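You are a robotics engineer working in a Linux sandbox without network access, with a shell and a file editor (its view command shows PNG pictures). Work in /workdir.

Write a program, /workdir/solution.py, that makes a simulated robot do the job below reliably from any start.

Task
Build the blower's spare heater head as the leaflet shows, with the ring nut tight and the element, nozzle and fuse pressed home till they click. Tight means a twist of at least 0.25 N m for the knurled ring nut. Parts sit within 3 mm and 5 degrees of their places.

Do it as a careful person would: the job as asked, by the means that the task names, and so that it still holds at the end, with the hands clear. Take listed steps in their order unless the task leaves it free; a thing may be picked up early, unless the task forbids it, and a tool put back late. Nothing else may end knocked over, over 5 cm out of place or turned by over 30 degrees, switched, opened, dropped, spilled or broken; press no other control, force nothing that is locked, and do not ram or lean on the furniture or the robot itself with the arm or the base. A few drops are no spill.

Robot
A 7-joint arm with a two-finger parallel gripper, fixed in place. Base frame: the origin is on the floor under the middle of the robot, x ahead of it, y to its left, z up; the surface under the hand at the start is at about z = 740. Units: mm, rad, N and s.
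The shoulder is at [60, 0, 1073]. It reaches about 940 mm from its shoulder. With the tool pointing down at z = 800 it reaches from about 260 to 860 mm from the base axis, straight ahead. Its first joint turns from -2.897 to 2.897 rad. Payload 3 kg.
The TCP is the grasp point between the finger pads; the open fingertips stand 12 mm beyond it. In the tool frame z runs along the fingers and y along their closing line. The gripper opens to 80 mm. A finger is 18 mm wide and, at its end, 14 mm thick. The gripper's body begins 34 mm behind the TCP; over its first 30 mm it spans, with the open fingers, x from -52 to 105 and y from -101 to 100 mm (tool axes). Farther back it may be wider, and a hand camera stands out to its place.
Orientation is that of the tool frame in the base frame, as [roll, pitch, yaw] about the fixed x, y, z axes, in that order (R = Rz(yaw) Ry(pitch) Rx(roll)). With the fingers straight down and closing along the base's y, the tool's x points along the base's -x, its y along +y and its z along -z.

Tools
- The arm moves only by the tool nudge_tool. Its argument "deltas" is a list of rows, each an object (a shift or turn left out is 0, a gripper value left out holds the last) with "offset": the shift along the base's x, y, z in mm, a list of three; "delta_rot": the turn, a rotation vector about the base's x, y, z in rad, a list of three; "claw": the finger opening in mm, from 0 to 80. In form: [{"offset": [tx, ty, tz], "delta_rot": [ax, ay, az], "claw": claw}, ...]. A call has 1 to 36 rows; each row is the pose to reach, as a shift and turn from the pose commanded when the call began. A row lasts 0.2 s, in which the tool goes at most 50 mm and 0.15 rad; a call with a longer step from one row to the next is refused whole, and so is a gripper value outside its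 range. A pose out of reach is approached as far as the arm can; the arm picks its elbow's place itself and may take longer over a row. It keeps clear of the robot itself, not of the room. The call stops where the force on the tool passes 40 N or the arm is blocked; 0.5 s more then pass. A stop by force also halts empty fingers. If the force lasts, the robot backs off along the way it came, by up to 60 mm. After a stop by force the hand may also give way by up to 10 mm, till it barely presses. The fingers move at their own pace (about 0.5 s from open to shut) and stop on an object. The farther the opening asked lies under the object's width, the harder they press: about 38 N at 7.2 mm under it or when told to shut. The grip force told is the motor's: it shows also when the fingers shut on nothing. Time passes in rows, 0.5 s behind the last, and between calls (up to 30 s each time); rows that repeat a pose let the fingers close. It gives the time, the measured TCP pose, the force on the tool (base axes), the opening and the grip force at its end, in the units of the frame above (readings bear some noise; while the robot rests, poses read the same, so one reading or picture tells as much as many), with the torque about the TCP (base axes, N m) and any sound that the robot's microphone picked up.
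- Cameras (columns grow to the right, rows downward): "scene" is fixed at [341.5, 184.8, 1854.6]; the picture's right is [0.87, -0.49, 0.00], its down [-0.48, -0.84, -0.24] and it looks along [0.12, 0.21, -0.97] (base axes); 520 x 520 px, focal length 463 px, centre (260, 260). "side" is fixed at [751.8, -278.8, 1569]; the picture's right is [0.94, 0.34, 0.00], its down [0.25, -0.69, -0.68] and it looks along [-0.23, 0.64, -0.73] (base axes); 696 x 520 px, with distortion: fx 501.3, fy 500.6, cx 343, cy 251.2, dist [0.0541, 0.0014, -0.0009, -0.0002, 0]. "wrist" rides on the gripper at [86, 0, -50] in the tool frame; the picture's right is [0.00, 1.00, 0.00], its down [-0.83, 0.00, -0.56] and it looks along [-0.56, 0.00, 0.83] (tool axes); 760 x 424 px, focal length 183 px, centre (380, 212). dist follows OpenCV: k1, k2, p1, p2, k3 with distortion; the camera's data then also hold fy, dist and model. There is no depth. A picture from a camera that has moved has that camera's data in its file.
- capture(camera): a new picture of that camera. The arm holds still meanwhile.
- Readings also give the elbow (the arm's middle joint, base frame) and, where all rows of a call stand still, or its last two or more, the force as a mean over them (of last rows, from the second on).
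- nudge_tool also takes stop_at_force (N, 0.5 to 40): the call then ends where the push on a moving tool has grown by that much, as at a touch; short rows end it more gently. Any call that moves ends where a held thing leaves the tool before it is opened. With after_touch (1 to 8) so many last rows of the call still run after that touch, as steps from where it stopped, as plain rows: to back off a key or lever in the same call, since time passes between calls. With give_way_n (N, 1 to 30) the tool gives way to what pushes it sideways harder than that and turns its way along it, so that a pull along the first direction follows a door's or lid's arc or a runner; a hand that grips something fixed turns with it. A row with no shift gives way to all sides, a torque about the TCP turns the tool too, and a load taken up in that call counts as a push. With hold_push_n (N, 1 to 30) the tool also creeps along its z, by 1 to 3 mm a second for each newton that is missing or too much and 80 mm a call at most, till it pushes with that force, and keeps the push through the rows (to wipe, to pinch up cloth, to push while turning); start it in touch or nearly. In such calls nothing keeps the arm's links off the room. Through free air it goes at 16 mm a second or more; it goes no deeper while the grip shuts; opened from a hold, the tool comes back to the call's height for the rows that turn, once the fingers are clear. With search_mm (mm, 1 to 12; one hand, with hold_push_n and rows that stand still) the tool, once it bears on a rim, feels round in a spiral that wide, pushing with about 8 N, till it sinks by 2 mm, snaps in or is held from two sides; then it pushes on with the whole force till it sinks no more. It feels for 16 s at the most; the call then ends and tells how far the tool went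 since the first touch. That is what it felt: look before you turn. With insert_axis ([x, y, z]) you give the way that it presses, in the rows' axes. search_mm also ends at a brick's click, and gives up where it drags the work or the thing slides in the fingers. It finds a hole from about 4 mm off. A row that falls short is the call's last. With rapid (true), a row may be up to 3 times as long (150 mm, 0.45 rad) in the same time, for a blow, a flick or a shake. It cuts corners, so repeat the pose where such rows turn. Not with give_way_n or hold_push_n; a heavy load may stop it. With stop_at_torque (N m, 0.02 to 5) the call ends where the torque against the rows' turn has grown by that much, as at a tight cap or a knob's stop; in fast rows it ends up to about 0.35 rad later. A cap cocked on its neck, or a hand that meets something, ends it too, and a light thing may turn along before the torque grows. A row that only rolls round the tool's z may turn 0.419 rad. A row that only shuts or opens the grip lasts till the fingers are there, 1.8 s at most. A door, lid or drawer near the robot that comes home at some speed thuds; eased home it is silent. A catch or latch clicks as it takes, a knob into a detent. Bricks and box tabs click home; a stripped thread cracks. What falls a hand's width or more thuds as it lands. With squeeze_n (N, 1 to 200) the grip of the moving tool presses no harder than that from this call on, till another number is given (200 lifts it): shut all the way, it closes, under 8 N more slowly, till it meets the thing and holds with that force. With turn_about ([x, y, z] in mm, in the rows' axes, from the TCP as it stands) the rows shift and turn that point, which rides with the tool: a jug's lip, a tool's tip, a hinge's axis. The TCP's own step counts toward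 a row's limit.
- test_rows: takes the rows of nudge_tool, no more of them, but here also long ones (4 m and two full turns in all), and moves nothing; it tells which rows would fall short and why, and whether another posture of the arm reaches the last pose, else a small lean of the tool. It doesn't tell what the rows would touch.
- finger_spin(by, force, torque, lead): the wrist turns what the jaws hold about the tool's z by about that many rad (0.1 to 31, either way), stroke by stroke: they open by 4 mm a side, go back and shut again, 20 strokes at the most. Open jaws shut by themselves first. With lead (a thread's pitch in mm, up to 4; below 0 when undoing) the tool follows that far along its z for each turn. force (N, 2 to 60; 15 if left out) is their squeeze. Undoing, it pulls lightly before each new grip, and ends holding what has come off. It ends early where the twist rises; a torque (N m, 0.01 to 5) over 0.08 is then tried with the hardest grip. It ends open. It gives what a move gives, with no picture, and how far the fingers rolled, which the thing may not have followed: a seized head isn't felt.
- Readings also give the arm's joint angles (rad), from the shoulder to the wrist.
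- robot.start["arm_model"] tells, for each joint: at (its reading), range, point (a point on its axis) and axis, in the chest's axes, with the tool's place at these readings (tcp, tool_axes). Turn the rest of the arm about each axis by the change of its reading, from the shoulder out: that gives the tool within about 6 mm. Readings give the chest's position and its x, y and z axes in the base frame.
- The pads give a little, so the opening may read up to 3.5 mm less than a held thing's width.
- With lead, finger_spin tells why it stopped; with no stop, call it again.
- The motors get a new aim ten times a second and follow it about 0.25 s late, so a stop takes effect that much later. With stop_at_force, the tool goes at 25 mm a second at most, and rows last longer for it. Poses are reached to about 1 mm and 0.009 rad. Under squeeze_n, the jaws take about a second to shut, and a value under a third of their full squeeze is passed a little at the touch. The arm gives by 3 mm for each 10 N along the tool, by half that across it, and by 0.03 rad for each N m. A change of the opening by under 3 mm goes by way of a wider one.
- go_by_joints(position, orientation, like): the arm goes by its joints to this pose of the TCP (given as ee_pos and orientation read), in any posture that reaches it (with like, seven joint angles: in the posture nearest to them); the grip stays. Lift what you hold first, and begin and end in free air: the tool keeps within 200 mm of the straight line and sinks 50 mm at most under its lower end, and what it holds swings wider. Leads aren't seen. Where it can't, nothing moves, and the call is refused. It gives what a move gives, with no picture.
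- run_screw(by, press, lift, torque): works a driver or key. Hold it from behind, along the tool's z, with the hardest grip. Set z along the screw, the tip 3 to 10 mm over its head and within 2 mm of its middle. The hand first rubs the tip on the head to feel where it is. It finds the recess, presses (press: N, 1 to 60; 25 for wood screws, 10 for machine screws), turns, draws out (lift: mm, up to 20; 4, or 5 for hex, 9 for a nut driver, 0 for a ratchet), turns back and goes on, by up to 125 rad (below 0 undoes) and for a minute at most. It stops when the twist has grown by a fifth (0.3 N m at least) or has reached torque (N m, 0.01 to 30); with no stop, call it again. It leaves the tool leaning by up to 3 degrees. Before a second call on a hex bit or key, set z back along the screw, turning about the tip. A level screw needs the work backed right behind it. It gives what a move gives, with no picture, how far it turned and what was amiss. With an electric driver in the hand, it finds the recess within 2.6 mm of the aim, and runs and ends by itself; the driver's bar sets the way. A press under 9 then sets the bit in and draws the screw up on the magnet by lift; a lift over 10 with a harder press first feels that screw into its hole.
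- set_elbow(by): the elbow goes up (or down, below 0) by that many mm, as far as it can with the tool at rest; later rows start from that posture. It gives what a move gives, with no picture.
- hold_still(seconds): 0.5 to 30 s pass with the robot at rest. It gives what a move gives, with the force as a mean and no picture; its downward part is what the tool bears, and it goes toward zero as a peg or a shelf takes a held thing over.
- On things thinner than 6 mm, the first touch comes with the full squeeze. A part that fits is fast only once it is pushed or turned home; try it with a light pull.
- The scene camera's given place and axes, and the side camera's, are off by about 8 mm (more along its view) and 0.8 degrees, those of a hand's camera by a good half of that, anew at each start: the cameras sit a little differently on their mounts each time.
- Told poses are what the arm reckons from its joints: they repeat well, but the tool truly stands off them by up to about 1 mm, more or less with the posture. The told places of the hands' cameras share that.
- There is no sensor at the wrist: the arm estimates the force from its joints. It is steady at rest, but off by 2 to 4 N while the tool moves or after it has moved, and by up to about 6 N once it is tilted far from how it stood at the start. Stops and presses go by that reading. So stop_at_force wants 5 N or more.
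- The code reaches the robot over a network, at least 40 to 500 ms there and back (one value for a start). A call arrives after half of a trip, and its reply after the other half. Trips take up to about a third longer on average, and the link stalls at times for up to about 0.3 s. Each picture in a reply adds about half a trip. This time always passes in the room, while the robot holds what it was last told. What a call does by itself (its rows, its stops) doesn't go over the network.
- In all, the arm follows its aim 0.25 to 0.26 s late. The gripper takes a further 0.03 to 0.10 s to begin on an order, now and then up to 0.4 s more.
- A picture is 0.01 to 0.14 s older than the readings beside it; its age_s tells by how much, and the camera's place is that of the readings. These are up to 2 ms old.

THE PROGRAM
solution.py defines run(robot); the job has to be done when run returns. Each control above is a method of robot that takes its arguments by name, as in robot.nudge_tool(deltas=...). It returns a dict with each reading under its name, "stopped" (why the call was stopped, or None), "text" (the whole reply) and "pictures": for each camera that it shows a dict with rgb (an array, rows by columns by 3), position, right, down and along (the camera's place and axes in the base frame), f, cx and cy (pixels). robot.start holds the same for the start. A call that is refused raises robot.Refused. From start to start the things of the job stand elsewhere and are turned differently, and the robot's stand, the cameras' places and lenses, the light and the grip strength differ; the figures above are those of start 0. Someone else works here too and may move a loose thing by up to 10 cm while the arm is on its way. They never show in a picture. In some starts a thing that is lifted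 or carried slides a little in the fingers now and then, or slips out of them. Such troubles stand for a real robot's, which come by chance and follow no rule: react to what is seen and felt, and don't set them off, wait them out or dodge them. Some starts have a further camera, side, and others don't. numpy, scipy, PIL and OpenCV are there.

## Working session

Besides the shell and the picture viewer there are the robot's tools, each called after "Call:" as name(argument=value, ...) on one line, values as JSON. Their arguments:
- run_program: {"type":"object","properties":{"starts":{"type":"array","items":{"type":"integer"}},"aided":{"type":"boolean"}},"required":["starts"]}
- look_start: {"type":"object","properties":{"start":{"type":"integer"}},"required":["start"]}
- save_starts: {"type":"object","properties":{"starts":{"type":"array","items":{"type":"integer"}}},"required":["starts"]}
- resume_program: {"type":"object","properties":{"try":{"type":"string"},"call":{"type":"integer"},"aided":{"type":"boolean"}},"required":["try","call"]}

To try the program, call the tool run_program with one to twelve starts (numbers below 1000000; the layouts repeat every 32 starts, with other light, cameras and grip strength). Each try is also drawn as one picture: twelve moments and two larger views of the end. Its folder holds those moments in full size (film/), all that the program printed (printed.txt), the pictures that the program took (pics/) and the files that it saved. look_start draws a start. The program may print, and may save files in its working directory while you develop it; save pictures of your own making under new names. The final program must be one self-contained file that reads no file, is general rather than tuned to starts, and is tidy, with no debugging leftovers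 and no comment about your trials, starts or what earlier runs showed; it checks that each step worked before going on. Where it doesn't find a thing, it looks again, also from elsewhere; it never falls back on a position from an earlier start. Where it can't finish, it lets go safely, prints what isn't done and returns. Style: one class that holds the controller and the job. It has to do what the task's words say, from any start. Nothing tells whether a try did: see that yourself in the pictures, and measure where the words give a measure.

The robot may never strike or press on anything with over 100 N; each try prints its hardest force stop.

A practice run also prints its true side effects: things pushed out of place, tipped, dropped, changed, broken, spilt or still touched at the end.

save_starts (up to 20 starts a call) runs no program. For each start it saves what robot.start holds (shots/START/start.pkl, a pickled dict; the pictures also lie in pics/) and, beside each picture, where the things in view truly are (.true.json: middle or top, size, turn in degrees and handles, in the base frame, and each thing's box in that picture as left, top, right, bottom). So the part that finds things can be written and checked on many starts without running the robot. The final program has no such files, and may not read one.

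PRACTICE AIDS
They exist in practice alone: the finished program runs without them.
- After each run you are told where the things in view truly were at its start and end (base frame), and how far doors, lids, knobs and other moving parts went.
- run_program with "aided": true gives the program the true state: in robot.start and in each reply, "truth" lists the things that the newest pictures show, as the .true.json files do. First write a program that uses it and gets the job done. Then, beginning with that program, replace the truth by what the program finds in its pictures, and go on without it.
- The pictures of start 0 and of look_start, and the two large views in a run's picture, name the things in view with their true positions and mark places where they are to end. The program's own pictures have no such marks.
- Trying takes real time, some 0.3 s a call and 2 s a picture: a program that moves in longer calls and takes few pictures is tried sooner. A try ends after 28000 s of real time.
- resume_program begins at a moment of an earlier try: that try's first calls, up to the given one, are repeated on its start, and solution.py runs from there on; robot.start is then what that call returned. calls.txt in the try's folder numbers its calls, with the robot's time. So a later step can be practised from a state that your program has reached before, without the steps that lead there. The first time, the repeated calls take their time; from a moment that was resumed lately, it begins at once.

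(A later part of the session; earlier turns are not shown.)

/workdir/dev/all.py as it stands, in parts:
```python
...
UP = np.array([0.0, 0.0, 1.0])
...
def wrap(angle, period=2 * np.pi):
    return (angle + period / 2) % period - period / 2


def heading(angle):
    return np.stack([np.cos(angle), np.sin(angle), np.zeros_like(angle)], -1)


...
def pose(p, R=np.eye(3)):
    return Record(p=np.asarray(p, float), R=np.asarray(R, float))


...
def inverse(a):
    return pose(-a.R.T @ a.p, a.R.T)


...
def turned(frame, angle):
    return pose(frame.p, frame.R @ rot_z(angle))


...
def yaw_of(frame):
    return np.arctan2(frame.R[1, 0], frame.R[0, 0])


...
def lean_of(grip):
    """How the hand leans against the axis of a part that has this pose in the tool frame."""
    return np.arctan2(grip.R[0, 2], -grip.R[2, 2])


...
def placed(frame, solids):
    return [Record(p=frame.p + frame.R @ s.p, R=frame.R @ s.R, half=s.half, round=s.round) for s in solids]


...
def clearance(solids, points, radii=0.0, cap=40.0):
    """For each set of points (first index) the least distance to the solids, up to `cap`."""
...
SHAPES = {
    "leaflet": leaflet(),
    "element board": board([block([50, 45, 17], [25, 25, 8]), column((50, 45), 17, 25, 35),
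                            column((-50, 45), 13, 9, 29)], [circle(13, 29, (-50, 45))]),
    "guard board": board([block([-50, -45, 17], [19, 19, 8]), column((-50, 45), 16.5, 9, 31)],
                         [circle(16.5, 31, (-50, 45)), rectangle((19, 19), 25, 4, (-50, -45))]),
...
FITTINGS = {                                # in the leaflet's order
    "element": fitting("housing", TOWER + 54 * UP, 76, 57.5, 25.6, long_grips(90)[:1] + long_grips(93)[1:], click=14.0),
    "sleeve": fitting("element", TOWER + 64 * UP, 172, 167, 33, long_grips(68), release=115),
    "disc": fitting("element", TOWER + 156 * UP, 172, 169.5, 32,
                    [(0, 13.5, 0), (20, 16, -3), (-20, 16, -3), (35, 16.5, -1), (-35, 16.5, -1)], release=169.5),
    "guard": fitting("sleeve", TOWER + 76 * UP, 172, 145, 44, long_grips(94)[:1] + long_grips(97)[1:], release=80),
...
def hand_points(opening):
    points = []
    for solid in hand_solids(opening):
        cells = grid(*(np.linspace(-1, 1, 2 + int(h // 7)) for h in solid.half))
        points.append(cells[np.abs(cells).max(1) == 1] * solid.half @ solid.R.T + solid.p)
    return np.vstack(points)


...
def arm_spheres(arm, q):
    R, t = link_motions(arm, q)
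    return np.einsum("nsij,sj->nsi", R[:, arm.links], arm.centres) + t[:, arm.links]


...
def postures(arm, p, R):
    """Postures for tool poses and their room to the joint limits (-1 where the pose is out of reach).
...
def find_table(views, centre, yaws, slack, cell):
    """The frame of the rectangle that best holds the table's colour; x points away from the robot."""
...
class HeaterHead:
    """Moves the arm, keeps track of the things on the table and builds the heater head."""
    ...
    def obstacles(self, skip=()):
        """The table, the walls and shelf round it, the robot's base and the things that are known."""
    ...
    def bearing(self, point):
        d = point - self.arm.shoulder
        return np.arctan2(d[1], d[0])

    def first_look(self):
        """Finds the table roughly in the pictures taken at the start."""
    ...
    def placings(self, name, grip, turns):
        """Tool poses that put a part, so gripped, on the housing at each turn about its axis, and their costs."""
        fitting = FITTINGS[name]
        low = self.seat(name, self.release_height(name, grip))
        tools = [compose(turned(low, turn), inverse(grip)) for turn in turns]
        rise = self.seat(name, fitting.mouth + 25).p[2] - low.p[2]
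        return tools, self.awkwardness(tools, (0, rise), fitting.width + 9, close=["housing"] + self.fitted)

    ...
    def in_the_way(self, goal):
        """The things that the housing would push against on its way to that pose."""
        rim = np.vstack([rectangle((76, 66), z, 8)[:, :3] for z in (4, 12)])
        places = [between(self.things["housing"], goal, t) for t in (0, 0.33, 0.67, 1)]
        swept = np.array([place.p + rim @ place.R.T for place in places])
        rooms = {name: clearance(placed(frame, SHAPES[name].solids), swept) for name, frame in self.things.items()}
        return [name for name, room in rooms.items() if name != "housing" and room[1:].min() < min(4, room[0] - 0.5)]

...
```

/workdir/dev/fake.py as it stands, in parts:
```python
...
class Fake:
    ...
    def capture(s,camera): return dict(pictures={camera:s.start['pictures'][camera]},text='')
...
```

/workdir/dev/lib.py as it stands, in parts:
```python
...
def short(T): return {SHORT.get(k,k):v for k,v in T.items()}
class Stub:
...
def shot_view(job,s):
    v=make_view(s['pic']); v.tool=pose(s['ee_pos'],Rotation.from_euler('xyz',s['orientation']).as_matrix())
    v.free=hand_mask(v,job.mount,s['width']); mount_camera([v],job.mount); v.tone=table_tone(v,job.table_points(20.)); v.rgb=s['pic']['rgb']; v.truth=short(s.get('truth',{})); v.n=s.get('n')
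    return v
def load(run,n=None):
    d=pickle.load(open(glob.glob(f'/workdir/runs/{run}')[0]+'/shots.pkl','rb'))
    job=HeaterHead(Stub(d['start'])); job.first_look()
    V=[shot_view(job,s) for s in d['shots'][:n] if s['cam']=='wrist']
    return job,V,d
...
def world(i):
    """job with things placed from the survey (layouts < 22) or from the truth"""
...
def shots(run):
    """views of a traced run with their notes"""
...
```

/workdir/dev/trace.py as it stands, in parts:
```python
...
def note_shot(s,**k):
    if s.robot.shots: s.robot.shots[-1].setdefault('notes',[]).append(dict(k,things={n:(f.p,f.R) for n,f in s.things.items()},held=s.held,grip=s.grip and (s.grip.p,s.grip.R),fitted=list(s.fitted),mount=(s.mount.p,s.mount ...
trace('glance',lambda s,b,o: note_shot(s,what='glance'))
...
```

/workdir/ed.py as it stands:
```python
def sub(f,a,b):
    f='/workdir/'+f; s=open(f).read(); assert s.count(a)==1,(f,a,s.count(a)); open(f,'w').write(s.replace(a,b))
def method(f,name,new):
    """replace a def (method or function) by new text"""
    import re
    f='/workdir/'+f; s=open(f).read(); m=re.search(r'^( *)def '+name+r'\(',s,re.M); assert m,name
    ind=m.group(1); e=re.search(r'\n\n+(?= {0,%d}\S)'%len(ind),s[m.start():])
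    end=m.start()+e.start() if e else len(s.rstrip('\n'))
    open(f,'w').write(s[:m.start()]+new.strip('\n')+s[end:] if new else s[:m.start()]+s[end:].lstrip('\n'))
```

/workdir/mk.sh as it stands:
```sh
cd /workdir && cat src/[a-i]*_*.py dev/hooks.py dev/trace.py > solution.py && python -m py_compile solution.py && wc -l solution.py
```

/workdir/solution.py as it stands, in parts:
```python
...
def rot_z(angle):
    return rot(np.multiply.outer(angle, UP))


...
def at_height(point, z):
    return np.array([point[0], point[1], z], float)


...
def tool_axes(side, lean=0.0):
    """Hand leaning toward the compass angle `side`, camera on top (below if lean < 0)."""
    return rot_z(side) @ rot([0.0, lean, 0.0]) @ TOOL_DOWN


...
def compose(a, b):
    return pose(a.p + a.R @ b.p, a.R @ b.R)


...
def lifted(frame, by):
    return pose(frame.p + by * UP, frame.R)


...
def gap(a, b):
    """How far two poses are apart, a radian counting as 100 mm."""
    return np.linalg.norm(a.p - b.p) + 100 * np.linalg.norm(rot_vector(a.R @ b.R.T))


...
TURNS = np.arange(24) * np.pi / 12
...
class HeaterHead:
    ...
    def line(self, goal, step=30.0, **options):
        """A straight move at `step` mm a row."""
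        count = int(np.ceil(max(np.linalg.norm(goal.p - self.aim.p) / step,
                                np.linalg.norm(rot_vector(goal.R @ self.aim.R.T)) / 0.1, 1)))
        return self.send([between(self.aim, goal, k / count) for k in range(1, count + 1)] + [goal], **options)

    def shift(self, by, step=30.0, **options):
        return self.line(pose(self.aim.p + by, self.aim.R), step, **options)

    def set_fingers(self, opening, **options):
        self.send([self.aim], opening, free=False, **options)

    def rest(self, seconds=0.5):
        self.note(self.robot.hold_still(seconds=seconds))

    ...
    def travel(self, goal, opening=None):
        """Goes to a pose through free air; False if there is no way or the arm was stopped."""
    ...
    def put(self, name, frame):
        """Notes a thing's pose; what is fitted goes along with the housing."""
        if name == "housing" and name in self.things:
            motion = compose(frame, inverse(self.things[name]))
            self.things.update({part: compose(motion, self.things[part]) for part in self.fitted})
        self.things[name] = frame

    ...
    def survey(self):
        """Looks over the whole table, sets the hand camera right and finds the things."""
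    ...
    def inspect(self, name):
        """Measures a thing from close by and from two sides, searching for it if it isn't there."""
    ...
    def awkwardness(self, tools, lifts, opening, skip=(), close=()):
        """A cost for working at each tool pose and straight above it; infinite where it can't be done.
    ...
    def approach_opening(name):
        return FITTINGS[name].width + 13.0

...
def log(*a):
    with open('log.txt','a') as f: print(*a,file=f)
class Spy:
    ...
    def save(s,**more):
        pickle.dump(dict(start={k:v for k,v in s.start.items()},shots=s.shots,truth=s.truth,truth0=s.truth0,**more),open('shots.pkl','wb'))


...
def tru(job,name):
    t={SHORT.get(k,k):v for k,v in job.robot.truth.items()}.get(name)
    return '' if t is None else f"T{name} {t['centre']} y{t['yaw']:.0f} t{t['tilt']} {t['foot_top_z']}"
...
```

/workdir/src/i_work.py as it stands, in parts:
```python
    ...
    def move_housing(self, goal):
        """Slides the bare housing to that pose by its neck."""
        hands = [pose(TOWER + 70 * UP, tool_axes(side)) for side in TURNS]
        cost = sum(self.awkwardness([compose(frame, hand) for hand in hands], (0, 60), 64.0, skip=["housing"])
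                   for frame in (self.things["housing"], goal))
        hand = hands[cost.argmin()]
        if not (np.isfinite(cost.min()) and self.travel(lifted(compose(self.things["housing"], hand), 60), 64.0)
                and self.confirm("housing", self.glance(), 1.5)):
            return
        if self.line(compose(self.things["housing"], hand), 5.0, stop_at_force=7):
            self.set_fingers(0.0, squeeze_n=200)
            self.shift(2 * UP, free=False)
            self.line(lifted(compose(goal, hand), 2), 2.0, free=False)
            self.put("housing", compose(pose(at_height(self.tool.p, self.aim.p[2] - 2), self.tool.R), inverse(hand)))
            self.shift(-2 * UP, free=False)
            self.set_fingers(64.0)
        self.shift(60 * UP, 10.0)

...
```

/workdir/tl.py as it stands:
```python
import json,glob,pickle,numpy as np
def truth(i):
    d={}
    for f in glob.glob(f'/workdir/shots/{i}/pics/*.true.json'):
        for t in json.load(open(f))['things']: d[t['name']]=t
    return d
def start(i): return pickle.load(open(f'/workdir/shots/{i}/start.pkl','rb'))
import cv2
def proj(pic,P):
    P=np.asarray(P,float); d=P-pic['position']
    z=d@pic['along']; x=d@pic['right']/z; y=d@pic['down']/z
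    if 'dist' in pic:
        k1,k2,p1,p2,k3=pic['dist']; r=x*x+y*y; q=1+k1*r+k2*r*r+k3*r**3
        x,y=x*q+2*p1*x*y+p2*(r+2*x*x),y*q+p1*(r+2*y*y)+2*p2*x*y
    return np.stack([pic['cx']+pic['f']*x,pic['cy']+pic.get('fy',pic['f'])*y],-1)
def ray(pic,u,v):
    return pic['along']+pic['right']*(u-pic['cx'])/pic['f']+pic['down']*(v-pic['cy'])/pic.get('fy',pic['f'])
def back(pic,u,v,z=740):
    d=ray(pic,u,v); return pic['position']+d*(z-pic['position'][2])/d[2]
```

```bash
cd /workdir; ./lg 024_start2 'sink True|XX' 0 0; ./lg 024_start2 '>>|poke|press|insert|inspect|take|search|measure' 395 660 | grep -v 'row [0-9]*: F' | cut -c1-200 | head -40; echo; ./lg 024_start2 . 28 60 | cut -c1-190 | grep -v plan_strokes
```

```text
 396 716.8 measure_grip True w56.6 [-9.86 0.04 14.11] ax51.38 -> [-9.92 0.05 14.12] ax51.36 near 0.46/68 best 0.52 n36 nut [139.9 530.3 795.1] y-179.6 t0.1 Tnut [142 537 788] y16 t26 [761 815]
 408 736.2 inspect nut [143.5 541.1 751.6] y178.9 t0.0 sup 0.64 Tnut [143 541 750] y21 t0 [740 761]
 418 755.4 measure_grip True w56.9 [-11.99 0. 13.78] ax50.02 -> [-12.05 -0.02 14.17] ax49.96 near 0.63/71 best 0.65 n6 nut [143.1 541.4 811.1] y178.9 t0.1 Tnut [143 541 810] y21 t0 [800 821]
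 418 755.4 take nut True c0.1 w56.9 q[1.36 0.92 0.04 1.33 0.05 1.76 0.09]
 421 761.5 measure_grip True w56.9 [-12.05 -0.02 14.17] ax49.96 -> [-12.16 -0.01 14.25] ax49.92 near 0.58/71 best 0.59 n6 nut [571.1 388. 980.4] y-171.9 t0.3 Tnut [571 388 980] y31 t0 [969 990]
 444 798.3 insert nut False c0
 450 812.6 inspect nut [570.7 387.5 820.4] y37.1 t0.0 sup 0.54 Tnut [570 388 820] y33 t0 [810 831]
 >> 461 831.4 ['heard: snap']
 462 832.3 press True z 924.3 foot None c1
 463 834.9 poke element c1
 542 1010.2 inspect housing [577. 405.3 778.5] y38.0 t0.1 sup 0.56 Thousing [576 405 778] y38 t0 [740 816]
 548 1022.1 inspect nozzle [491.7 287.3 766.] y-1.5 t0.0 sup 0.64 Tnozzle [491 287 766] y127 t0 [740 792]
 557 1036.6 measure_grip True w45.8 [-0.01 -0. 20.99] ax-0.00 -> [0.12 0. 20.99] ax-0.05 near 0.63/35 best 0.68 n8 nozzle [491. 287. 825.7] y-1.5 t0.1 Tnozzle [491 287 826] y127 t0 [800 852]
 557 1036.6 take nozzle True c0.0 w45.8 q[0.5 0.37 0.08 2.33 -0.07 0.45 -0.91]
 560 1040.8 measure_grip True w45.8 [0.12 0. 20.99] ax-0.05 -> [0.29 -0.01 20.79] ax-0.10 near 0.66/35 best 0.73 n8 nozzle [571.5 387.5 995.4] y-7.0 t0.2 Tnozzle [571 388 995] y122 t0 [969 1021]
 >> 581 1066.1 ['heard: snap']
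 582 1067.1 press True z 942.1 foot [-0.4 -0.41 180.75] c2
 587 1071.8 insert nozzle True c2
 593 1084.9 inspect fuse [643.4 94.5 760.5] y-1.5 t0.0 sup 0.56 Tfuse [643 95 760] y-113 t0 [740 780]
 603 1103.2 measure_grip True w15.1 [20.55 0. 29.3] ax-35.01 -> [19.74 0.02 28.58] ax-34.99 near 0.59/40 best 0.63 n8 fuse [643.7 94.6 821.6] y-1.5 t0.0 Tfuse [643 94 820] y-112 t0 [800 840]
 603 1103.2 take fuse True c0.6 w15.1 q[0.09 0.46 0.04 2.15 1.32 0.46 -2.1]
 >> 604 1113.5 ['stopped in row 12: the held thing left the tool; the commanded pose is now the measured one']
 607 1115.7 insert fuse False c2
 618 1136.5 search fuse [527.3 76.1 746.5] y42.6 t96.6 Tfuse [528 77 748] y-156 t90 [737 759]
 625 1148.8 inspect fuse [528.7 75.5 748.2] y26.2 t90.7 sup 0.51 Tfuse [528 77 748] y-156 t90 [737 759]
 634 1164.1 measure_grip True w14.9 [18.67 0. 30.29] ax-44.96 -> [18.45 0.01 30.27] ax-44.94 near 0.61/55 best 0.67 n8 fuse [528.7 74.9 807.9] y26.2 t90.7 Tfuse [528 77 808] y-156 t90 [797 819]
 634 1164.1 take fuse True c1.8 w14.9 q[-0.17 0.48 0.08 2.17 0.75 1.08 0.5]
 >> 635 1175.9 ['heard: thud' 'stopped in row 23: the held thing left the tool; the commanded pose is now the measured one']
 638 1178.1 insert fuse False c2
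 650 1201.4 search fuse [620.5 312.4 747.6] y-2.6 t106.2 Tfuse [621 312 748] y113 t90 [740 756]
 657 1226.6 inspect fuse [620.1 311.7 748.] y-157.7 t87.4 sup 0.56 Tfuse [621 312 748] y113 t90 [740 756]

 28 43.2 survey
 30 79.6 swing_joints True q[0.64 0.62 0.01 1.71 -0.01 0.82 -0.9]
 32 80.7 confirm True housing [601.4 425. 778.5] y44.4 t0.0 d[0.17 -0.26 0.] sup 0.59/218 Thousing [601 425 778] y44 t0 [740 816]
 39 95.6 move_housing housing [572.9 403. 778.5] y44.6 t0.0 got housing [576.7 403.6 778.6] y44.2 t0.1
 44 105.1 swing_joints True q[0.63 0.56 0.04 1.79 -0.03 0.79 -1.98]
 46 106.2 inspect housing [579.4 405.9 778.5] y36.5 t0.1 sup 0.60 Thousing [579 406 778] y37 t0 [740 816]
 49 110.7 confirm True housing [579.1 405.9 778.5] y36.4 t0.1 d[-0.27 0.03 0.] sup 0.59/225 Thousing [579 406 778] y37 t0 [740 816]
 56 122.6 move_housing housing [572.9 403. 778.5] y44.6 t0.0 got housing [575.2 404. 778.5] y43.8 t0.1
END ['element' 'sleeve' 'disc' 'guard' 'nut' 'tightening' 'nozzle']
```

```bash
cd /workdir; for s in 18 19 25 30 23; do echo == $s; ./lg 024_start$s 'heard|FAILED|move_housing|set_down|note_loss|wrench|plan_hand|search|insert|feed False|left the' | cut -c1-170 | head -40; done
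```

```text
== 18
 >> 60 121.4 ['heard: snap']
 66 128.1 insert element True c1
 73 140.3 plan_handling sleeve [12.22 0. 4.05] ax-110.00 c7.7
 91 173.3 set_down sleeve [140.5 532.1 756.5] y-134.5 t90.1
 124 230.7 insert sleeve True c1
 153 277.0 insert disc True c1
 190 342.7 insert guard True c1
 232 411.1 insert nut False c1
 314 603.8 wrench 0.03
 327 622.4 wrench 0.67
 >> 382 708.6 ['heard: snap']
 388 714.1 insert nozzle True c2
 >> 421 778.0 ['heard: snap']
 427 783.8 insert fuse True c3
== 19
 >> 64 140.0 ['heard: snap']
 70 146.9 insert element True c1
 106 226.9 insert sleeve True c1
 137 284.3 insert disc True c1
 176 359.2 insert guard True c1
 217 437.6 insert nut False c1
 290 621.8 wrench 0.13
 300 640.6 wrench 0.09
 311 659.4 wrench 0.46
 >> 369 761.5 ['heard: snap']
 375 768.0 insert nozzle True c2
 382 787.0 plan_handling fuse [18.53 -0. 8.5] ax-90.00 c6.4
 400 822.7 set_down fuse [370.1 -448.9 750.6] y90.3 t90.0
 406 833.1 plan_handling fuse [18.53 0. 8.5] ax-90.00 c6.3
 423 864.8 set_down fuse [370.2 -449.2 751.3] y-75.3 t89.8
 430 876.5 plan_handling fuse [18.53 0. 8.5] ax-90.00 c6.3
 447 905.9 set_down fuse [370.1 -449.1 751.] y-91.7 t90.4
 455 919.5 plan_handling fuse [18.53 0. 8.5] ax-90.00 c6.3
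 472 949.8 set_down fuse [370.3 -448.9 750.9] y-89.9 t89.9
 480 963.2 plan_handling fuse [18.53 -0. 8.5] ax-90.00 c6.3
 497 993.7 set_down fuse [370.3 -448.6 751.1] y-90.1 t89.9
 505 1006.9 plan_handling fuse [18.53 0. 8.5] ax-90.00 c6.3
 522 1036.2 set_down fuse [370.3 -448.4 751.2] y-89.7 t89.8
 530 1049.7 plan_handling fuse [18.53 0. 8.5] ax-90.00 c6.3
 547 1079.5 set_down fuse [370. -448.4 750.5] y-90.0 t89.9
 555 1092.8 plan_handling fuse [18.53 -0. 8.5] ax-90.00 c6.3
 >> 562 1109.1 ['stopped in row 11: the held thing left the tool; the commanded pose is now the measured one']
 565 1111.9 note_loss fuse at [370.4 -448.6 816.7]
 574 1130.1 search fuse [371.2 -448. 747.5] y173.1 t92.5 Tfuse [370 -450 748] y-91 t90 [737 759]
 581 1143.5 plan_handling fuse [18.53 0. 8.5] ax-90.00 c6.3
 598 1173.2 set_down fuse [370.3 -448.8 750.8] y-91.5 t90.4
== 25
 >> 62 128.2 ['heard: snap']
 68 134.5 insert element True c1
 103 193.3 insert sleeve True c1
 132 239.9 insert disc True c1
 177 319.2 insert guard True c1
 218 392.6 insert nut False c1
 335 633.4 wrench 0.00
 346 648.6 wrench 0.34
 359 666.6 wrench 0.52
 >> 412 754.0 ['heard: snap']
 417 759.1 insert nozzle True c2
 >> 450 811.2 ['heard: snap']
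 456 816.9 insert fuse True c3
== 30
 39 101.4 move_housing housing [589.9 437.1 778.4] y58.3 t0.0 got housing [591.3 438. 778.4] y57.6 t0.0
 57 131.2 move_housing housing [589.9 437.1 778.4] y58.3 t0.0 got housing [590.5 437.4 778.4] y57.6 t0.2
 >> 98 200.8 ['heard: snap']
 104 207.1 insert element True c1
 138 267.2 insert sleeve True c1
 166 312.8 insert disc True c1
 205 387.8 insert guard True c1
 248 468.1 insert nut False c1
 322 654.6 wrench -0.26
 334 674.3 wrench 0.67
 >> 388 770.3 ['heard: snap']
 394 776.8 insert nozzle True c2
 401 792.5 plan_handling fuse [-21.96 0. 22.43] ax50.00 c3.1
 418 831.9 set_down fuse [582.5 124.8 760.3] y-119.9 t0.2
 425 844.6 plan_handling fuse [-6.34 0. 17.42] ax20.00 c0.1
 444 887.2 set_down fuse [228.6 513.8 760.4] y-59.8 t0.3
 451 899.2 plan_handling fuse [-6.34 0. 17.42] ax20.00 c0.1
 469 935.9 set_down fuse [228.5 513.9 760.3] y-60.3 t0.1
 476 948.0 plan_handling fuse [10.63 0. 15.18] ax-35.00 c0.1
== 23
 >> 61 122.3 ['heard: snap']
 67 127.9 insert element True c1
 99 182.4 insert sleeve True c1
```

```bash
cd /workdir; cat >> dev/lib.py <<'EOF'
def state(run,n):
    """job as it was at the last noted picture up to call n"""
    d=pickle.load(open(glob.glob(f'/workdir/runs/{run}')[0]+'/shots.pkl','rb'))
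    job=HeaterHead(Stub(d['start'])); s=[s for s in d['shots'] if 'notes' in s and s['n']<=n][-1]; N=s['notes'][-1]
    job.things={k:pose(*f) for k,f in N['things'].items()}; job.fitted=N['fitted']; job.held=N['held']; job.grip=N['grip'] and pose(*N['grip']); job.mount=pose(*N['mount'])
    job.tool=job.aim=pose(s['ee_pos'],Rotation.from_euler('xyz',s['orientation']).as_matrix()); job.width=s['width']; job.truth=short(s['truth'])
    if 'table' in N: job.table=pose(*N['table'])
    else:
        job.first_look(); V=[shot_view(job,s) for s in d['shots'][:8]]
        job.table=find_table(V,job.table.p,yaw_of(job.table)+np.radians(np.arange(-2,2.1,0.5)),30,4.0)
    return job
def why(job,tools,lifts,opening,skip=(),close=()):
    p,R=np.array([t.p for t in tools]),np.array([t.R for t in tools]); pts=p[:,None]+hand_points(opening)@R.swapaxes(1,2)
    solids=job.obstacles([*skip,*close]); near=[s for n in close for s in placed(job.things[n],SHAPES[n].solids)]
    hn=np.min([clearance(near,pts+l*UP) for l in np.linspace(0,lifts[-1],4)],0); hs=np.min([clearance(solids,pts+l*UP) for l in np.linspace(0,lifts[-1],4)],0)
    q,sl=postures(job.arm,p,R); ar=clearance(solids+near,arm_spheres(job.arm,q),job.arm.radii)
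    return hn,hs,ar,sl,q
EOF
sed -i "s/mount=(s.mount.p,s.mount.R)))/mount=(s.mount.p,s.mount.R),table=(s.table.p,s.table.R)))/" dev/trace.py
cat > dev/t26.py <<'EOF'
exec(open('/workdir/dev/lib.py').read())
job=state(sys.argv[1],int(sys.argv[2])); name='fuse'; F=FITTINGS[name]
print(job.things['housing'].p,np.degrees(yaw_of(job.things['housing'])),'bearing',np.degrees(job.bearing(job.things['housing'].p)),job.fitted)
T=np.radians(np.arange(-120,121,15))
for hand in F.hands:
    tools,c=job.placings(name,inverse(hand),T)
    hn,hs,ar,sl,q=why(job,tools,(0,40),F.width+9,close=['housing']+job.fitted)
    print(f'{np.degrees(lean_of(inverse(hand))):4.0f}',' '.join(('N' if a<.25 else 'S' if b<2.5 else 'J' if d<.04 else 'A' if r<5.5 else f'{x:.0f}' if x<99 else '?').rjust(2) for a,b,r,d,x in zip(hn,hs,ar,sl,c)))
EOF
export OMP_NUM_THREADS=1; python dev/t26.py 024_start19 382;  python dev/t26.py 024_start30 401
```

```text
[647.24 -26.85 740.83] 10.42403268556403 bearing -2.61749452249024 ['element', 'sleeve', 'disc', 'guard', 'nut', 'nozzle']
  50  N  N  N  N  0  1  J  J  J  J  A  0  0  N  N  N  N
  60  N  N  N  N  2  J  J  J  J  J  J  2  0  N  N  N  N
 -35  J  N  N  N  N  N  N  N  N  N  N  N  N  N  N  N  0
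 -45  J  N  N  N  N  N  N  N  N  N  N  N  N  N  N  N  0
  40  N  N  N  N  0  0  N  N  N  N  N  0  0  N  N  N  N
 -25  N  N  N  N  N  N  N  N  N  N  N  N  N  N  N  N  N
 -45  J  J  N  N  N  N  N  N  N  N  N  N  N  N  N  0  0
 -55  J  J  N  N  N  N  N  N  N  N  N  N  N  N  N  0  0
  70  N  N  N  0  J  J  J  J  J  J  J  A  0  0  N  N  N
  74  N  N  N  0  J  J  J  J  J  J  J  J  0  0  N  N  N
[595.43 442.8  740.45] 44.502253797159675 bearing 39.5897423239889 ['element', 'sleeve', 'disc', 'guard', 'nut', 'nozzle']
  50  N  N  N  N  J  J  J  J  J  J  J  J  J  N  N  N  N
  60  N  N  N  N  J  J  J  J  J  J  J  J  J  N  N  N  N
 -35  J  N  N  N  N  N  N  N  N  N  N  N  N  N  N  N  J
 -45  J  N  N  N  N  N  N  N  N  N  N  N  N  N  N  N  J
  40  N  N  N  N  J  J  N  N  N  N  N  J  J  N  N  N  N
 -25  N  N  N  N  N  N  N  N  N  N  N  N  N  N  N  N  N
 -45  J  J  N  N  N  N  N  N  N  N  N  N  N  N  N  J  J
 -55  J  J  N  N  N  N  N  N  N  N  N  N  N  N  N  J  J
  70  N  N  N  J  J  J  J  J  J  J  J  J  J  J  N  N  N
  74  N  N  N  J  J  J  J  J  J  J  J  J  J  J  N  N  N
```

```bash
cd /workdir; cat > dev/t27.py <<'EOF'
exec(open('/workdir/dev/lib.py').read())
for i in range(32):
    job=world(i); f=job.things['housing']; b=job.bearing(f.p); out=[]
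    for pull in (0,80):
        for turn in (-1.2,-0.8,0.8,1.2):
            g=turned(pose(f.p-pull*heading(b),f.R),turn); w=job.in_the_way(g); out.append('.' if not w else 'p' if all(n in FITTINGS for n in w) else 'X')
    print(i,f'r{np.linalg.norm((f.p-job.arm.shoulder)[:2]):.0f} rel{np.degrees(wrap(yaw_of(f)-b)):.0f}',''.join(out),end=' | ')
EOF
export OMP_NUM_THREADS=1; python dev/t27.py; echo; ./lg 024_start23 'disc' | cut -c1-200; ./lg 024_start30 . 470 490 | cut -c1-200
```

```text
0 r511 rel119 ........ | 1 r512 rel164 pppp.... | 2 r689 rel6 p.pppppp | 3 r567 rel-81 ........ | 4 r468 rel3 ........ | 5 r502 rel-39 ........ | 6 r558 rel-167 ........ | 7 r601 rel9 ........ | 8 r608 rel-126 ........ | 9 r714 rel37 ........ | 10 r508 rel-97 ........ | 11 r540 rel135 ....pppp | 12 r635 rel125 ........ | 13 r634 rel-16 ........ | 14 r414 rel28 ........ | 15 r483 rel112 ........ | 16 r682 rel81 ........ | 17 r672 rel68 ........ | 18 r718 rel-88 ....p... | 19 r587 rel19 ........ | 20 r571 rel80 ........ | 21 r466 rel-153 ........ | 22 r476 rel111 ....pppp | 23 r554 rel83 ........ | 24 r737 rel-149 ........ | 25 r801 rel127 ........ | 26 r642 rel-97 XXXXpppp | 27 r425 rel136 ........ | 28 r592 rel83 ........ | 29 r689 rel94 ........ | 30 r723 rel-2 ........ | 31 r737 rel179 ..XXpppp | 
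 107 201.7 inspect disc [256. 744.6 747.1] y0.0 t0.0 sup 0.64 Tdisc [258 746 746] y141 t0 [740 752]
 474 946.8 swing_joints True q[1.25 0.36 0.04 2.3 -0.03 0.47 -1.93]
 476 948.0 inspect fuse [228.6 513.5 760.3] y-60.3 t0.0 sup 0.50 Tfuse [229 514 760] y-18 t0 [740 780]
 476 948.0 plan_handling fuse [10.63 0. 15.18] ax-35.00 c0.1
 477 959.8 swing_joints False q[0.53 0.53 0.73 2.31 1.23 0.16 -2.17]
 479 961.0 confirm True fuse [228.3 514.2 760.3] y-60.3 t0.0 d[-0.36 0.71 0.] sup 0.49/64 Tfuse [229 514 760] y-18 t0 [740 780]
 485 971.2 measure_grip True w15.2 [10.88 -0. 14.92] ax-35.01 -> [8.87 0.01 15.1] ax-37.02 near 0.62/25 best 0.74 n9 fuse [227.2 516.2 821.5] y-60.3 t2.0 Tfuse [229 514 820] y-18 t0 [800 840]
 485 971.2 take fuse True c0.1 w15.2 q[0.52 0.53 0.74 2.31 1.21 0.15 -2.15]
END ['element' 'sleeve' 'disc' 'guard' 'nut' 'tightening' 'nozzle']
```

```bash
cd /workdir; python - <<'EOF'
from ed import *
sub('src/i_work.py','''            self.shift(2 * UP, free=False)
            self.line(lifted(compose(goal, hand), 2), 2.0, free=False)
            self.put("housing", compose(pose(at_height(self.tool.p, self.aim.p[2] - 2), self.tool.R), inverse(hand)))
            self.shift(-2 * UP, free=False)
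''','''            self.shift(8 * UP, 2.0, free=False)
            self.line(lifted(compose(goal, hand), 8), 5.0, free=False)
            self.shift(-8 * UP, 2.0, free=False)
            self.put("housing", compose(self.tool, inverse(hand)))
''')
EOF
sh mk.sh; cat >> solution.py <<'EOF'
def run(robot):
    spy=Spy(robot); job=HeaterHead(spy)
    job.first_look(); job.survey(); job.inspect('housing'); f=job.things['housing']
    goal=turned(pose(f.p-75*heading(job.bearing(f.p)),f.R),1.2)
    job.move_housing(goal); job.inspect('housing'); spy.save()
EOF
cat > dev/t28.py <<'EOF'
exec(open('/workdir/dev/lib.py').read())
job=state(sys.argv[1],int(sys.argv[2])); name=sys.argv[3]; F=FITTINGS[name]; f=job.things[name]
print('in table frame',compose(inverse(job.table),f).p,'table',job.table.p,np.degrees(yaw_of(job.table)),{n:compose(inverse(job.table),g).p[:2].round() for n,g in job.things.items()})
for hand in F.hands:
    tools=[compose(turned(f,t),hand) for t in TURNS]; c=job.awkwardness(tools,(0,60),job.approach_opening(name),skip=[name])
    hn,hs,ar,sl,q=why(job,tools,(0,60),job.approach_opening(name),skip=[name])
    print(f'{np.degrees(lean_of(inverse(hand))):4.0f}',' '.join(('S%.0f'%b if b<2.5 else 'J' if d<.04 else 'A' if r<5.5 else f'{x:.0f}' if x<99 else '?').rjust(2) for a,b,r,d,x in zip(hn,hs,ar,sl,c)))
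    print('    place',job.placings(name,inverse(hand),TURNS)[1].min())
EOF
export OMP_NUM_THREADS=1; python dev/t28.py 024_start23 107 disc
```

```text
1915 solution.py
in table frame [  6.54 545.07   1.61] table [636.8  354.54 740.  ] 45.00000000000001 {'leaflet': array([167., 276.]), 'element board': array([-42., 377.]), 'guard board': array([ -50., -331.]), 'housing': array([-106.,  111.]), 'nozzle': array([   6., -393.]), 'fuse': array([ -68., -303.]), 'guard': array([94., 47.]), 'disc': array([  7., 545.]), 'nut': array([ -7., -70.]), 'element': array([-99.,  94.]), 'sleeve': array([-99.,  94.])}
   0 S-51 S-62 S-65 S-61 S-65 S-62 S-51 S-35 S-14 S-10 S-14 S-35 S-51 S-62 S-65 S-61 S-65 S-62 S-51 S-59 S-66 S-67 S-66 S-59
    place 0.00560964266997338
  20 S-39 S-53 S-60 S-61 S-73 S-78 S-74 S-63 S-44 S-32 S-44 S-63 S-74 S-78 S-73 S-61 S-60 S-53 S-39 S-37 S-42 S-41 S-42 S-37
    place 0.0060462408347181085
 -20 S-74 S-78 S-73 S-61 S-60 S-53 S-39 S-20 S-1  A S-1 S-20 S-39 S-53 S-60 S-61 S-73 S-78 S-74 S-70 S-79 S-79 S-79 S-70
    place 0.0051757268700168505
  35 S-30 S-47 S-57 S-61 S-79 S-89 S-91 S-83 S-67 S-46 S-67 S-83 S-91 S-89 S-79 S-61 S-57 S-47 S-30 S-11 S-13 S-12 S-13 S-11
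    place 0.005754918816894151
 -35 S-91 S-89 S-79 S-61 S-57 S-47 S-30 S-9 S-3 S-9 S-3 S-9 S-30 S-47 S-57 S-61 S-79 S-89 S-91 S-83 S-83 S-84 S-83 S-83
    place 0.005464673217755578
```

Call:
run_program(starts=[19], aided=true)

```text
start 19: the program ran to its end; ended at 132 s after 63 calls; force stops 0; side effects: none; picture: runs/025_start19/film.png
truly, at the start (base frame, mm): heater housing middle [648.0, -26.0, 778.0], turned 17.0 degrees; mica sleeve middle [718.0, 495.0, 785.0], turned -80.0 degrees; diffuser disc middle [535.0, 441.0, 755.0], turned 24.0 degrees; ribbed guard middle [631.0, -161.0, 800.0], turned 40.0 degrees; heating element middle [636.0, 337.0, 810.0], turned -86.0 degrees; knurled ring nut middle [418.0, -383.0, 750.0], turned -32.0 degrees; copper nozzle middle [432.0, -62.0, 766.0], turned 148.0 degrees; thermal fuse middle [569.0, -180.0, 748.0], turned 4.0 degrees; guard board middle [598.0, -302.0, 755.0], turned -90.0 degrees
truly, at the end (base frame, mm): heater housing middle [741.0, -38.0, 778.0], turned 14.0 degrees; mica sleeve middle [718.0, 495.0, 785.0], turned -80.0 degrees; diffuser disc middle [535.0, 441.0, 755.0], turned 24.0 degrees; ribbed guard middle [631.0, -161.0, 800.0], turned 40.0 degrees; heating element middle [636.0, 337.0, 810.0], turned -86.0 degrees; knurled ring nut middle [418.0, -383.0, 750.0], turned -32.0 degrees; copper nozzle middle [432.0, -62.0, 766.0], turned 148.0 degrees; thermal fuse middle [569.0, -180.0, 748.0], turned 4.0 degrees; guard board middle [598.0, -302.0, 755.0], turned -90.0 degrees; heater leaflet middle [872.0, 305.0, 873.0], turned -83.0 degrees
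```

```bash
cd /workdir; ./lg 025_start19 . | cut -c1-200; cat runs/025_start19/calls.txt | sed -n 28,45p | cut -c1-150
```

```text
 1 2.6 swing_joints True q[-0.29 -0.32 -0.03 2.49 -0.01 0.97 -0.32]
 3 7.7 swing_joints True q[-0.68 0.25 -0.06 1.76 -0.1 1.36 -0.41]
 7 13.6 swing_joints True q[-0.29 -0.17 0.04 2.29 -0.1 1.25 -0.38]
 11 19.7 swing_joints True q[0.38 -0.16 0.02 2.27 -0.1 1.26 -0.38]
 15 25.9 swing_joints True q[0.77 0.26 0.09 1.74 -0.13 1.37 -0.38]
 28 46.9 swing_joints True q[-0.51 0.36 0. 1.7 -0.21 0.9 -2.33]
 30 48.1 survey
 36 82.1 inspect housing [647.2 -24.7 778.5] y16.7 t0.0 sup 0.56 Thousing [648 -26 778] y17 t0 [740 816]
 39 87.3 confirm False housing [647.2 -24.7 778.5] y16.7 t0.0 d[0. 0. 0.] sup 0.15/235 Thousing [741 -38 778] y14 t0 [740 816]
 39 87.3 move_housing housing [572.3 -21.6 778.5] y85.5 t0.0 got housing [647.2 -24.7 778.5] y16.7 t0.0
 47 102.5 swing_joints True q[-0.05 0.3 -0.03 1.94 0.22 1.07 0.74]
 54 116.4 swing_joints True q[-0.08 0.21 0.04 2.17 -0.22 0.55 -2.52]
 56 117.6 search housing [740.2 -37.2 778.4] y13.5 t0.0 Thousing [741 -38 778] y14 t0 [740 816]
 61 130.0 swing_joints True q[-0.05 0.64 -0.01 1.68 0.01 0.82 0.1]
 63 131.2 inspect housing [740.5 -37.1 778.6] y13.6 t0.0 sup 0.56 Thousing [741 -38 778] y14 t0 [740 816]
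28 46.9 s go_by_joints
29 48.1 s hold_still
30 48.4 s capture
31 74.7 s nudge_tool
32 76.0 s hold_still
33 76.2 s capture
34 80.8 s nudge_tool
35 82.1 s hold_still
36 82.3 s capture
37 86.0 s nudge_tool
38 87.3 s hold_still
39 87.5 s capture
40 90.4 s nudge_tool
41 91.7 s hold_still
42 91.9 s capture
43 96.5 s nudge_tool
44 97.8 s hold_still
45 98.0 s capture
```

View /workdir/runs/024_start23/film.png

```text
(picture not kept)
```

```bash
cd /workdir; sh mk.sh; cat >> solution.py <<'EOF'
def run(robot):
    spy=Spy(robot); job=HeaterHead(spy)
    job.first_look(); job.survey(); log('table',job.table.p,np.degrees(yaw_of(job.table)))
    job.inspect('housing'); f=job.things['housing']
    goal=turned(pose(f.p-65*heading(job.bearing(f.p)),f.R),1.2)
    if job.in_the_way(goal): goal=turned(f,1.2)
    for _ in range(2):
        if gap(job.things['housing'],goal)>10: job.move_housing(goal); job.inspect('housing')
    side=yaw_of(job.table)-np.pi/2
    for x in (-330,-200):
        g=pose(job.table.p+job.table.R@[x,545,230],tool_axes(side,1.4))
        if job.travel(g,0.0):
            ok=job.shift(job.table.R@[0,90,0],1.5,stop_at_force=5,free=False)
            log('wall',x,ok,compose(inverse(job.table),job.tool).p+[0,13.3,0],job.force)
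            job.line(g)
    spy.save()
EOF
```

```text
1915 solution.py
```

Call:
run_program(starts=[23,30,51], aided=true)

```text
start 23: the program ran to its end; ended at 206 s after 109 calls; force stops 1, the hardest at 40 N; side effects: none; picture: runs/026_start23/film.png
truly, at the start (base frame, mm): heater housing middle [483.0, 357.0, 778.0], turned 123.0 degrees; mica sleeve middle [557.0, 461.0, 785.0], turned -101.0 degrees; diffuser disc middle [258.0, 746.0, 746.0], turned 141.0 degrees; ribbed guard middle [669.0, 454.0, 800.0], turned -92.0 degrees; heating element middle [407.0, 588.0, 810.0], turned -45.0 degrees; knurled ring nut middle [680.0, 300.0, 750.0], turned -141.0 degrees; copper nozzle middle [917.0, 81.0, 775.0], turned -154.0 degrees; thermal fuse middle [801.0, 93.0, 769.0], turned -80.0 degrees; element board middle [339.0, 591.0, 757.0], turned -45.0 degrees
truly, at the end (base frame, mm): heater housing middle [429.0, 333.0, 778.0], turned 167.0 degrees; mica sleeve middle [557.0, 461.0, 785.0], turned -101.0 degrees; diffuser disc middle [258.0, 746.0, 746.0], turned 141.0 degrees; ribbed guard middle [669.0, 454.0, 800.0], turned -92.0 degrees; heating element middle [407.0, 588.0, 810.0], turned -45.0 degrees; knurled ring nut middle [680.0, 300.0, 750.0], turned -141.0 degrees; copper nozzle middle [917.0, 81.0, 775.0], turned -154.0 degrees; thermal fuse middle [801.0, 93.0, 769.0], turned -80.0 degrees; element board middle [339.0, 591.0, 757.0], turned -45.0 degrees

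start 30: the program ran to its end; ended at 175 s after 80 calls; force stops 0; side effects: none; picture: runs/026_start30/film.png
truly, at the start (base frame, mm): heater housing middle [618.0, 460.0, 778.0], turned 38.0 degrees; mica sleeve middle [535.0, 591.0, 785.0], turned -167.0 degrees; diffuser disc middle [416.0, 368.0, 746.0], turned 169.0 degrees; ribbed guard middle [867.0, 222.0, 809.0], turned -119.0 degrees; heating element middle [455.0, 677.0, 810.0], turned -44.0 degrees; knurled ring nut middle [763.0, 67.0, 755.0], turned 144.0 degrees; copper nozzle middle [769.0, 295.0, 766.0], turned 18.0 degrees; thermal fuse middle [952.0, 92.0, 769.0], turned 39.0 degrees
truly, at the end (base frame, mm): heater housing middle [567.0, 420.0, 778.0], turned 104.0 degrees; mica sleeve middle [535.0, 591.0, 785.0], turned -167.0 degrees; diffuser disc middle [416.0, 368.0, 746.0], turned 169.0 degrees; ribbed guard middle [867.0, 222.0, 809.0], turned -119.0 degrees; heating element middle [455.0, 677.0, 810.0], turned -44.0 degrees; knurled ring nut middle [763.0, 67.0, 755.0], turned 144.0 degrees; copper nozzle middle [769.0, 295.0, 766.0], turned 18.0 degrees; thermal fuse middle [952.0, 92.0, 769.0], turned 39.0 degrees; element board middle [388.0, 679.0, 757.0], turned -44.0 degrees

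start 51: the program ran to its end; ended at 162 s after 80 calls; force stops 0; side effects: none; picture: runs/026_start51/film.png
truly, at the start (base frame, mm): heater housing middle [648.0, -26.0, 778.0], turned 17.0 degrees; mica sleeve middle [718.0, 495.0, 785.0], turned -80.0 degrees; diffuser disc middle [535.0, 441.0, 755.0], turned 24.0 degrees; ribbed guard middle [631.0, -161.0, 800.0], turned 40.0 degrees; heating element middle [636.0, 337.0, 810.0], turned -86.0 degrees; knurled ring nut middle [418.0, -383.0, 750.0], turned -32.0 degrees; copper nozzle middle [432.0, -61.0, 766.0], turned 148.0 degrees; thermal fuse middle [569.0, -179.0, 748.0], turned 4.0 degrees; element board middle [587.0, 384.0, 757.0], turned -86.0 degrees
truly, at the end (base frame, mm): heater housing middle [584.0, -22.0, 778.0], turned 86.0 degrees; mica sleeve middle [718.0, 495.0, 785.0], turned -80.0 degrees; diffuser disc middle [535.0, 441.0, 755.0], turned 24.0 degrees; ribbed guard middle [631.0, -161.0, 800.0], turned 40.0 degrees; heating element middle [636.0, 337.0, 810.0], turned -86.0 degrees; knurled ring nut middle [418.0, -383.0, 750.0], turned -32.0 degrees; copper nozzle middle [432.0, -61.0, 766.0], turned 148.0 degrees; thermal fuse middle [569.0, -179.0, 748.0], turned 4.0 degrees; element board middle [587.0, 384.0, 757.0], turned -86.0 degrees
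```

```bash
cd /workdir; for s in 23 30 51; do echo == $s; ./lg 026_start$s 'table|wall|housing|>>|FAILED' | cut -c1-250; done;  sed -n 38,75p runs/026_start23/calls.txt | tr '\n' ';'
```

```text
== 23
table [637.39 357.81 740.] 45.00000000000001
 37 76.2 inspect housing [483.5 357.9 777.3] y123.2 t0.0 sup 0.51 Thousing [483 357 778] y123 t0 [740 816]
 40 78.9 confirm True housing [483.3 358. 777.3] y123.3 t0.0 d[-0.16 0.12 0.01] sup 0.53/222 Thousing [483 357 778] y123 t0 [740 816]
 >> 45 90.7 ['stopped in row 5: the force on the tool passed its limit at 40 N (the readings are from after the stop); the commanded pose is now the measured one']
 47 94.3 move_housing housing [433.8 315.9 777.3] y-168.1 t0.0 got housing [441. 308.2 783.9] y-169.0 t0.4
 63 119.5 search housing [428.6 354.1 777.7] y142.5 t0.0 Thousing [428 353 778] y143 t0 [740 816]
 70 131.1 inspect housing [428.3 354.2 777.6] y142.6 t0.0 sup 0.50 Thousing [428 353 778] y143 t0 [740 816]
 73 134.1 confirm True housing [428.3 354.1 777.6] y142.7 t0.0 d[-0.01 -0.05 0.] sup 0.50/222 Thousing [428 353 778] y143 t0 [740 816]
 80 148.7 move_housing housing [433.8 315.9 777.3] y-168.1 t0.0 got housing [435.1 319.1 783.9] y-168.3 t0.3
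 96 173.9 search housing [429.6 333.2 777.9] y166.8 t0.0 Thousing [429 333 778] y167 t0 [740 816]
 103 185.4 inspect housing [429.3 333.2 777.6] y167.0 t0.0 sup 0.49 Thousing [429 333 778] y167 t0 [740 816]
 105 191.1 travel FAILED [18.67 509.84 970.] gap 670.7 q[0.71 -0.12 0.03 2.06 0.01 1.2 0.11]
 >> 108 205.2 ["stopped in row 29: F
wall -200 False [-199.62 596.85 230.3] [2.9 0.3 1.3]
== 30
table [670.37 389.74 740.] 45.00000000000001
 35 81.5 inspect housing [617.8 459.9 778.1] y38.1 t0.0 sup 0.50 Thousing [618 460 778] y38 t0 [740 816]
 38 84.7 confirm True housing [618. 460.1 778.1] y38.0 t0.0 d[0.14 0.2 -0.] sup 0.51/226 Thousing [618 460 778] y38 t0 [740 816]
 45 100.7 move_housing housing [567.7 418.6 778.1] y106.9 t0.0 got housing [568.4 418.4 779.] y107.0 t0.1
 52 111.7 inspect housing [569.6 422.4 778.3] y98.0 t0.1 sup 0.49 Thousing [570 422 778] y98 t0 [740 816]
 55 116.0 confirm True housing [569.8 422.6 778.3] y97.9 t0.1 d[0.17 0.2 -0.] sup 0.47/223 Thousing [570 422 778] y98 t0 [740 816]
 62 130.0 move_housing housing [567.7 418.6 778.1] y106.9 t0.0 got housing [565.6 419.1 779.7] y106.4 t0.6
 68 139.8 inspect housing [566.1 419.9 778.5] y104.4 t0.6 sup 0.49 Thousing [567 420 778] y104 t0 [740 816]
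 >> 73 159.1 ["stopped in row 29: F
wall -330 False [-329.87 598.38 229.8] [-0.8 -2.6 -0.8]
 >> 79 173.9 ["stopped in row 29: F
wall -200 False [-199.55 598.46 230.] [-0.5 -1.5 -1.]
== 51
table [650.31 1.13 740.] 0.0
 35 73.8 inspect housing [648.2 -25.4 778.3] y16.8 t0.0 sup 0.54 Thousing [648 -26 778] y17 t0 [740 816]
 38 78.2 confirm True housing [648.1 -25.5 778.3] y16.7 t0.0 d[-0.14 -0.07 0.01] sup 0.56/235 Thousing [648 -26 778] y17 t0 [740 816]
 45 92.8 move_housing housing [583.3 -22.6 778.3] y85.6 t0.0 got housing [585.3 -24.3 781.9] y85.3 t0.3
 53 103.9 inspect housing [586.9 -23.4 779.3] y80.8 t0.3 sup 0.51 Thousing [587 -23 778] y81 t0 [740 816]
 56 108.0 confirm True housing [586.3 -23.7 779.3] y80.7 t0.3 d[-0.61 -0.32 0.] sup 0.55/217 Thousing [587 -23 778] y81 t0 [740 816]
 63 120.3 move_housing housing [583.3 -22.6 778.3] y85.6 t0.0 got housing [583.4 -22.8 780.1] y85.7 t0.0
 71 132.0 inspect housing [584. -22.2 778.8] y85.6 t0.0 sup 0.57 Thousing [584 -22 778] y86 t0 [740 816]
 >> 76 150.0 ["stopped in row 29: F
wall -330 False [-330.21 598.47 230.] [1.7 -0.5 2.6]
 >> 79 160.5 ["stopped in row 30: F
wall -200 False [-200.11 598.57 230.5] [1.5 -0.2 0.1]
38 77.8 s nudge_tool;39 78.9 s hold_still;40 79.0 s capture;41 82.3 s nudge_tool;42 83.8 s nudge_tool;43 85.3 s nudge_tool;44 89.0 s nudge_tool;45 90.7 s nudge_tool;46 92.3 s nudge_tool;47 94.3 s nudge_tool;48 95.7 s go_by_joints;49 97.9 s nudge_tool;50 99.0 s hold_still;51 99.1 s capture;52 103.3 s nudge_tool;53 104.4 s hold_still;54 104.5 s capture;55 107.4 s nudge_tool;56 108.5 s hold_still;57 108.5 s capture;58 113.0 s nudge_tool;59 114.0 s hold_still;60 114.1 s capture;61 118.5 s nudge_tool;62 119.5 s hold_still;63 119.6 s capture;64 123.4 s nudge_tool;65 124.4 s hold_still;66 124.5 s capture;67 128.8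 s nudge_tool;68 130.1 s go_by_joints;69 131.1 s hold_still;70 131.2 s capture;71 133.0 s nudge_tool;72 134.1 s hold_still;73 134.1 s capture;74 137.6 s nudge_tool;75 139.1 s nudge_tool;
```

View /workdir/runs/026_start23/film.png

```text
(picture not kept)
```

```bash
cd /workdir; sh mk.sh; cat >> solution.py <<'EOF'
def run(robot):
    spy=Spy(robot); job=HeaterHead(spy)
    def st(t): job.rest(); log(t,job.tool.p,'lag',(job.tool.p-job.aim.p),'F',job.force,'T',job.torque,'w',job.width,'g',spy.last['gripper_force'])
    st('start')
    job.set_fingers(0.0,squeeze_n=200); st('shut')
    for k in range(7):
        job.shift(2*UP,2.0,free=False); st('up')
    o=spy.capture(camera='wrist'); log(tru(job,'housing'))
    job.line(pose(job.aim.p,rot_z(0.6)@job.aim.R),free=False); st('turn'); o=spy.capture(camera='wrist'); log(tru(job,'housing'))
    for k in range(7):
        job.shift(-2*UP,2.0,free=False); st('down')
        if job.force[2]>12: break
    o=spy.capture(camera='wrist'); log(tru(job,'housing'))
    spy.save()
EOF
```

```text
1915 solution.py
```

Call:
resume_program(try="026_start23", call=41, aided=true)

```text
start 23: the program crashed; ended at 82 s after 0 calls; force stops 0; side effects: none; picture: runs/027_start23/film.png
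truly, at the start (base frame, mm): heater housing middle [483.0, 357.0, 778.0], turned 123.0 degrees; mica sleeve middle [557.0, 461.0, 785.0], turned -101.0 degrees; diffuser disc middle [258.0, 746.0, 746.0], turned 141.0 degrees; ribbed guard middle [669.0, 454.0, 800.0], turned -92.0 degrees; heating element middle [407.0, 588.0, 810.0], turned -45.0 degrees; knurled ring nut middle [680.0, 300.0, 750.0], turned -141.0 degrees; copper nozzle middle [917.0, 81.0, 775.0], turned -154.0 degrees; thermal fuse middle [801.0, 93.0, 769.0], turned -80.0 degrees; element board middle [339.0, 591.0, 757.0], turned -45.0 degrees
truly, at the end (base frame, mm): heater housing middle [483.0, 357.0, 778.0], turned 123.0 degrees; mica sleeve middle [557.0, 461.0, 785.0], turned -101.0 degrees; diffuser disc middle [258.0, 746.0, 746.0], turned 141.0 degrees; ribbed guard middle [669.0, 454.0, 800.0], turned -92.0 degrees; heating element middle [407.0, 588.0, 810.0], turned -45.0 degrees; knurled ring nut middle [680.0, 300.0, 750.0], turned -141.0 degrees; copper nozzle middle [917.0, 81.0, 775.0], turned -154.0 degrees; thermal fuse middle [801.0, 93.0, 769.0], turned -80.0 degrees; element board middle [339.0, 591.0, 757.0], turned -45.0 degrees; heater leaflet middle [626.0, 733.0, 873.0], turned -46.0 degrees; guard board middle [834.0, 86.0, 755.0], turned -42.0 degrees
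Traceback (most recent call last):
  File "solution.py", line 1917, in run
    spy=Spy(robot); job=HeaterHead(spy)
                        ~~~~~~~~~~^^^^^
  File "solution.py", line 844, in __init__
    first = make_view(robot.start["pictures"]["wrist"])
                      ~~~~~~~~~~~~~~~~~~~~~~~^^^^^^^^^
KeyError: 'wrist'
```

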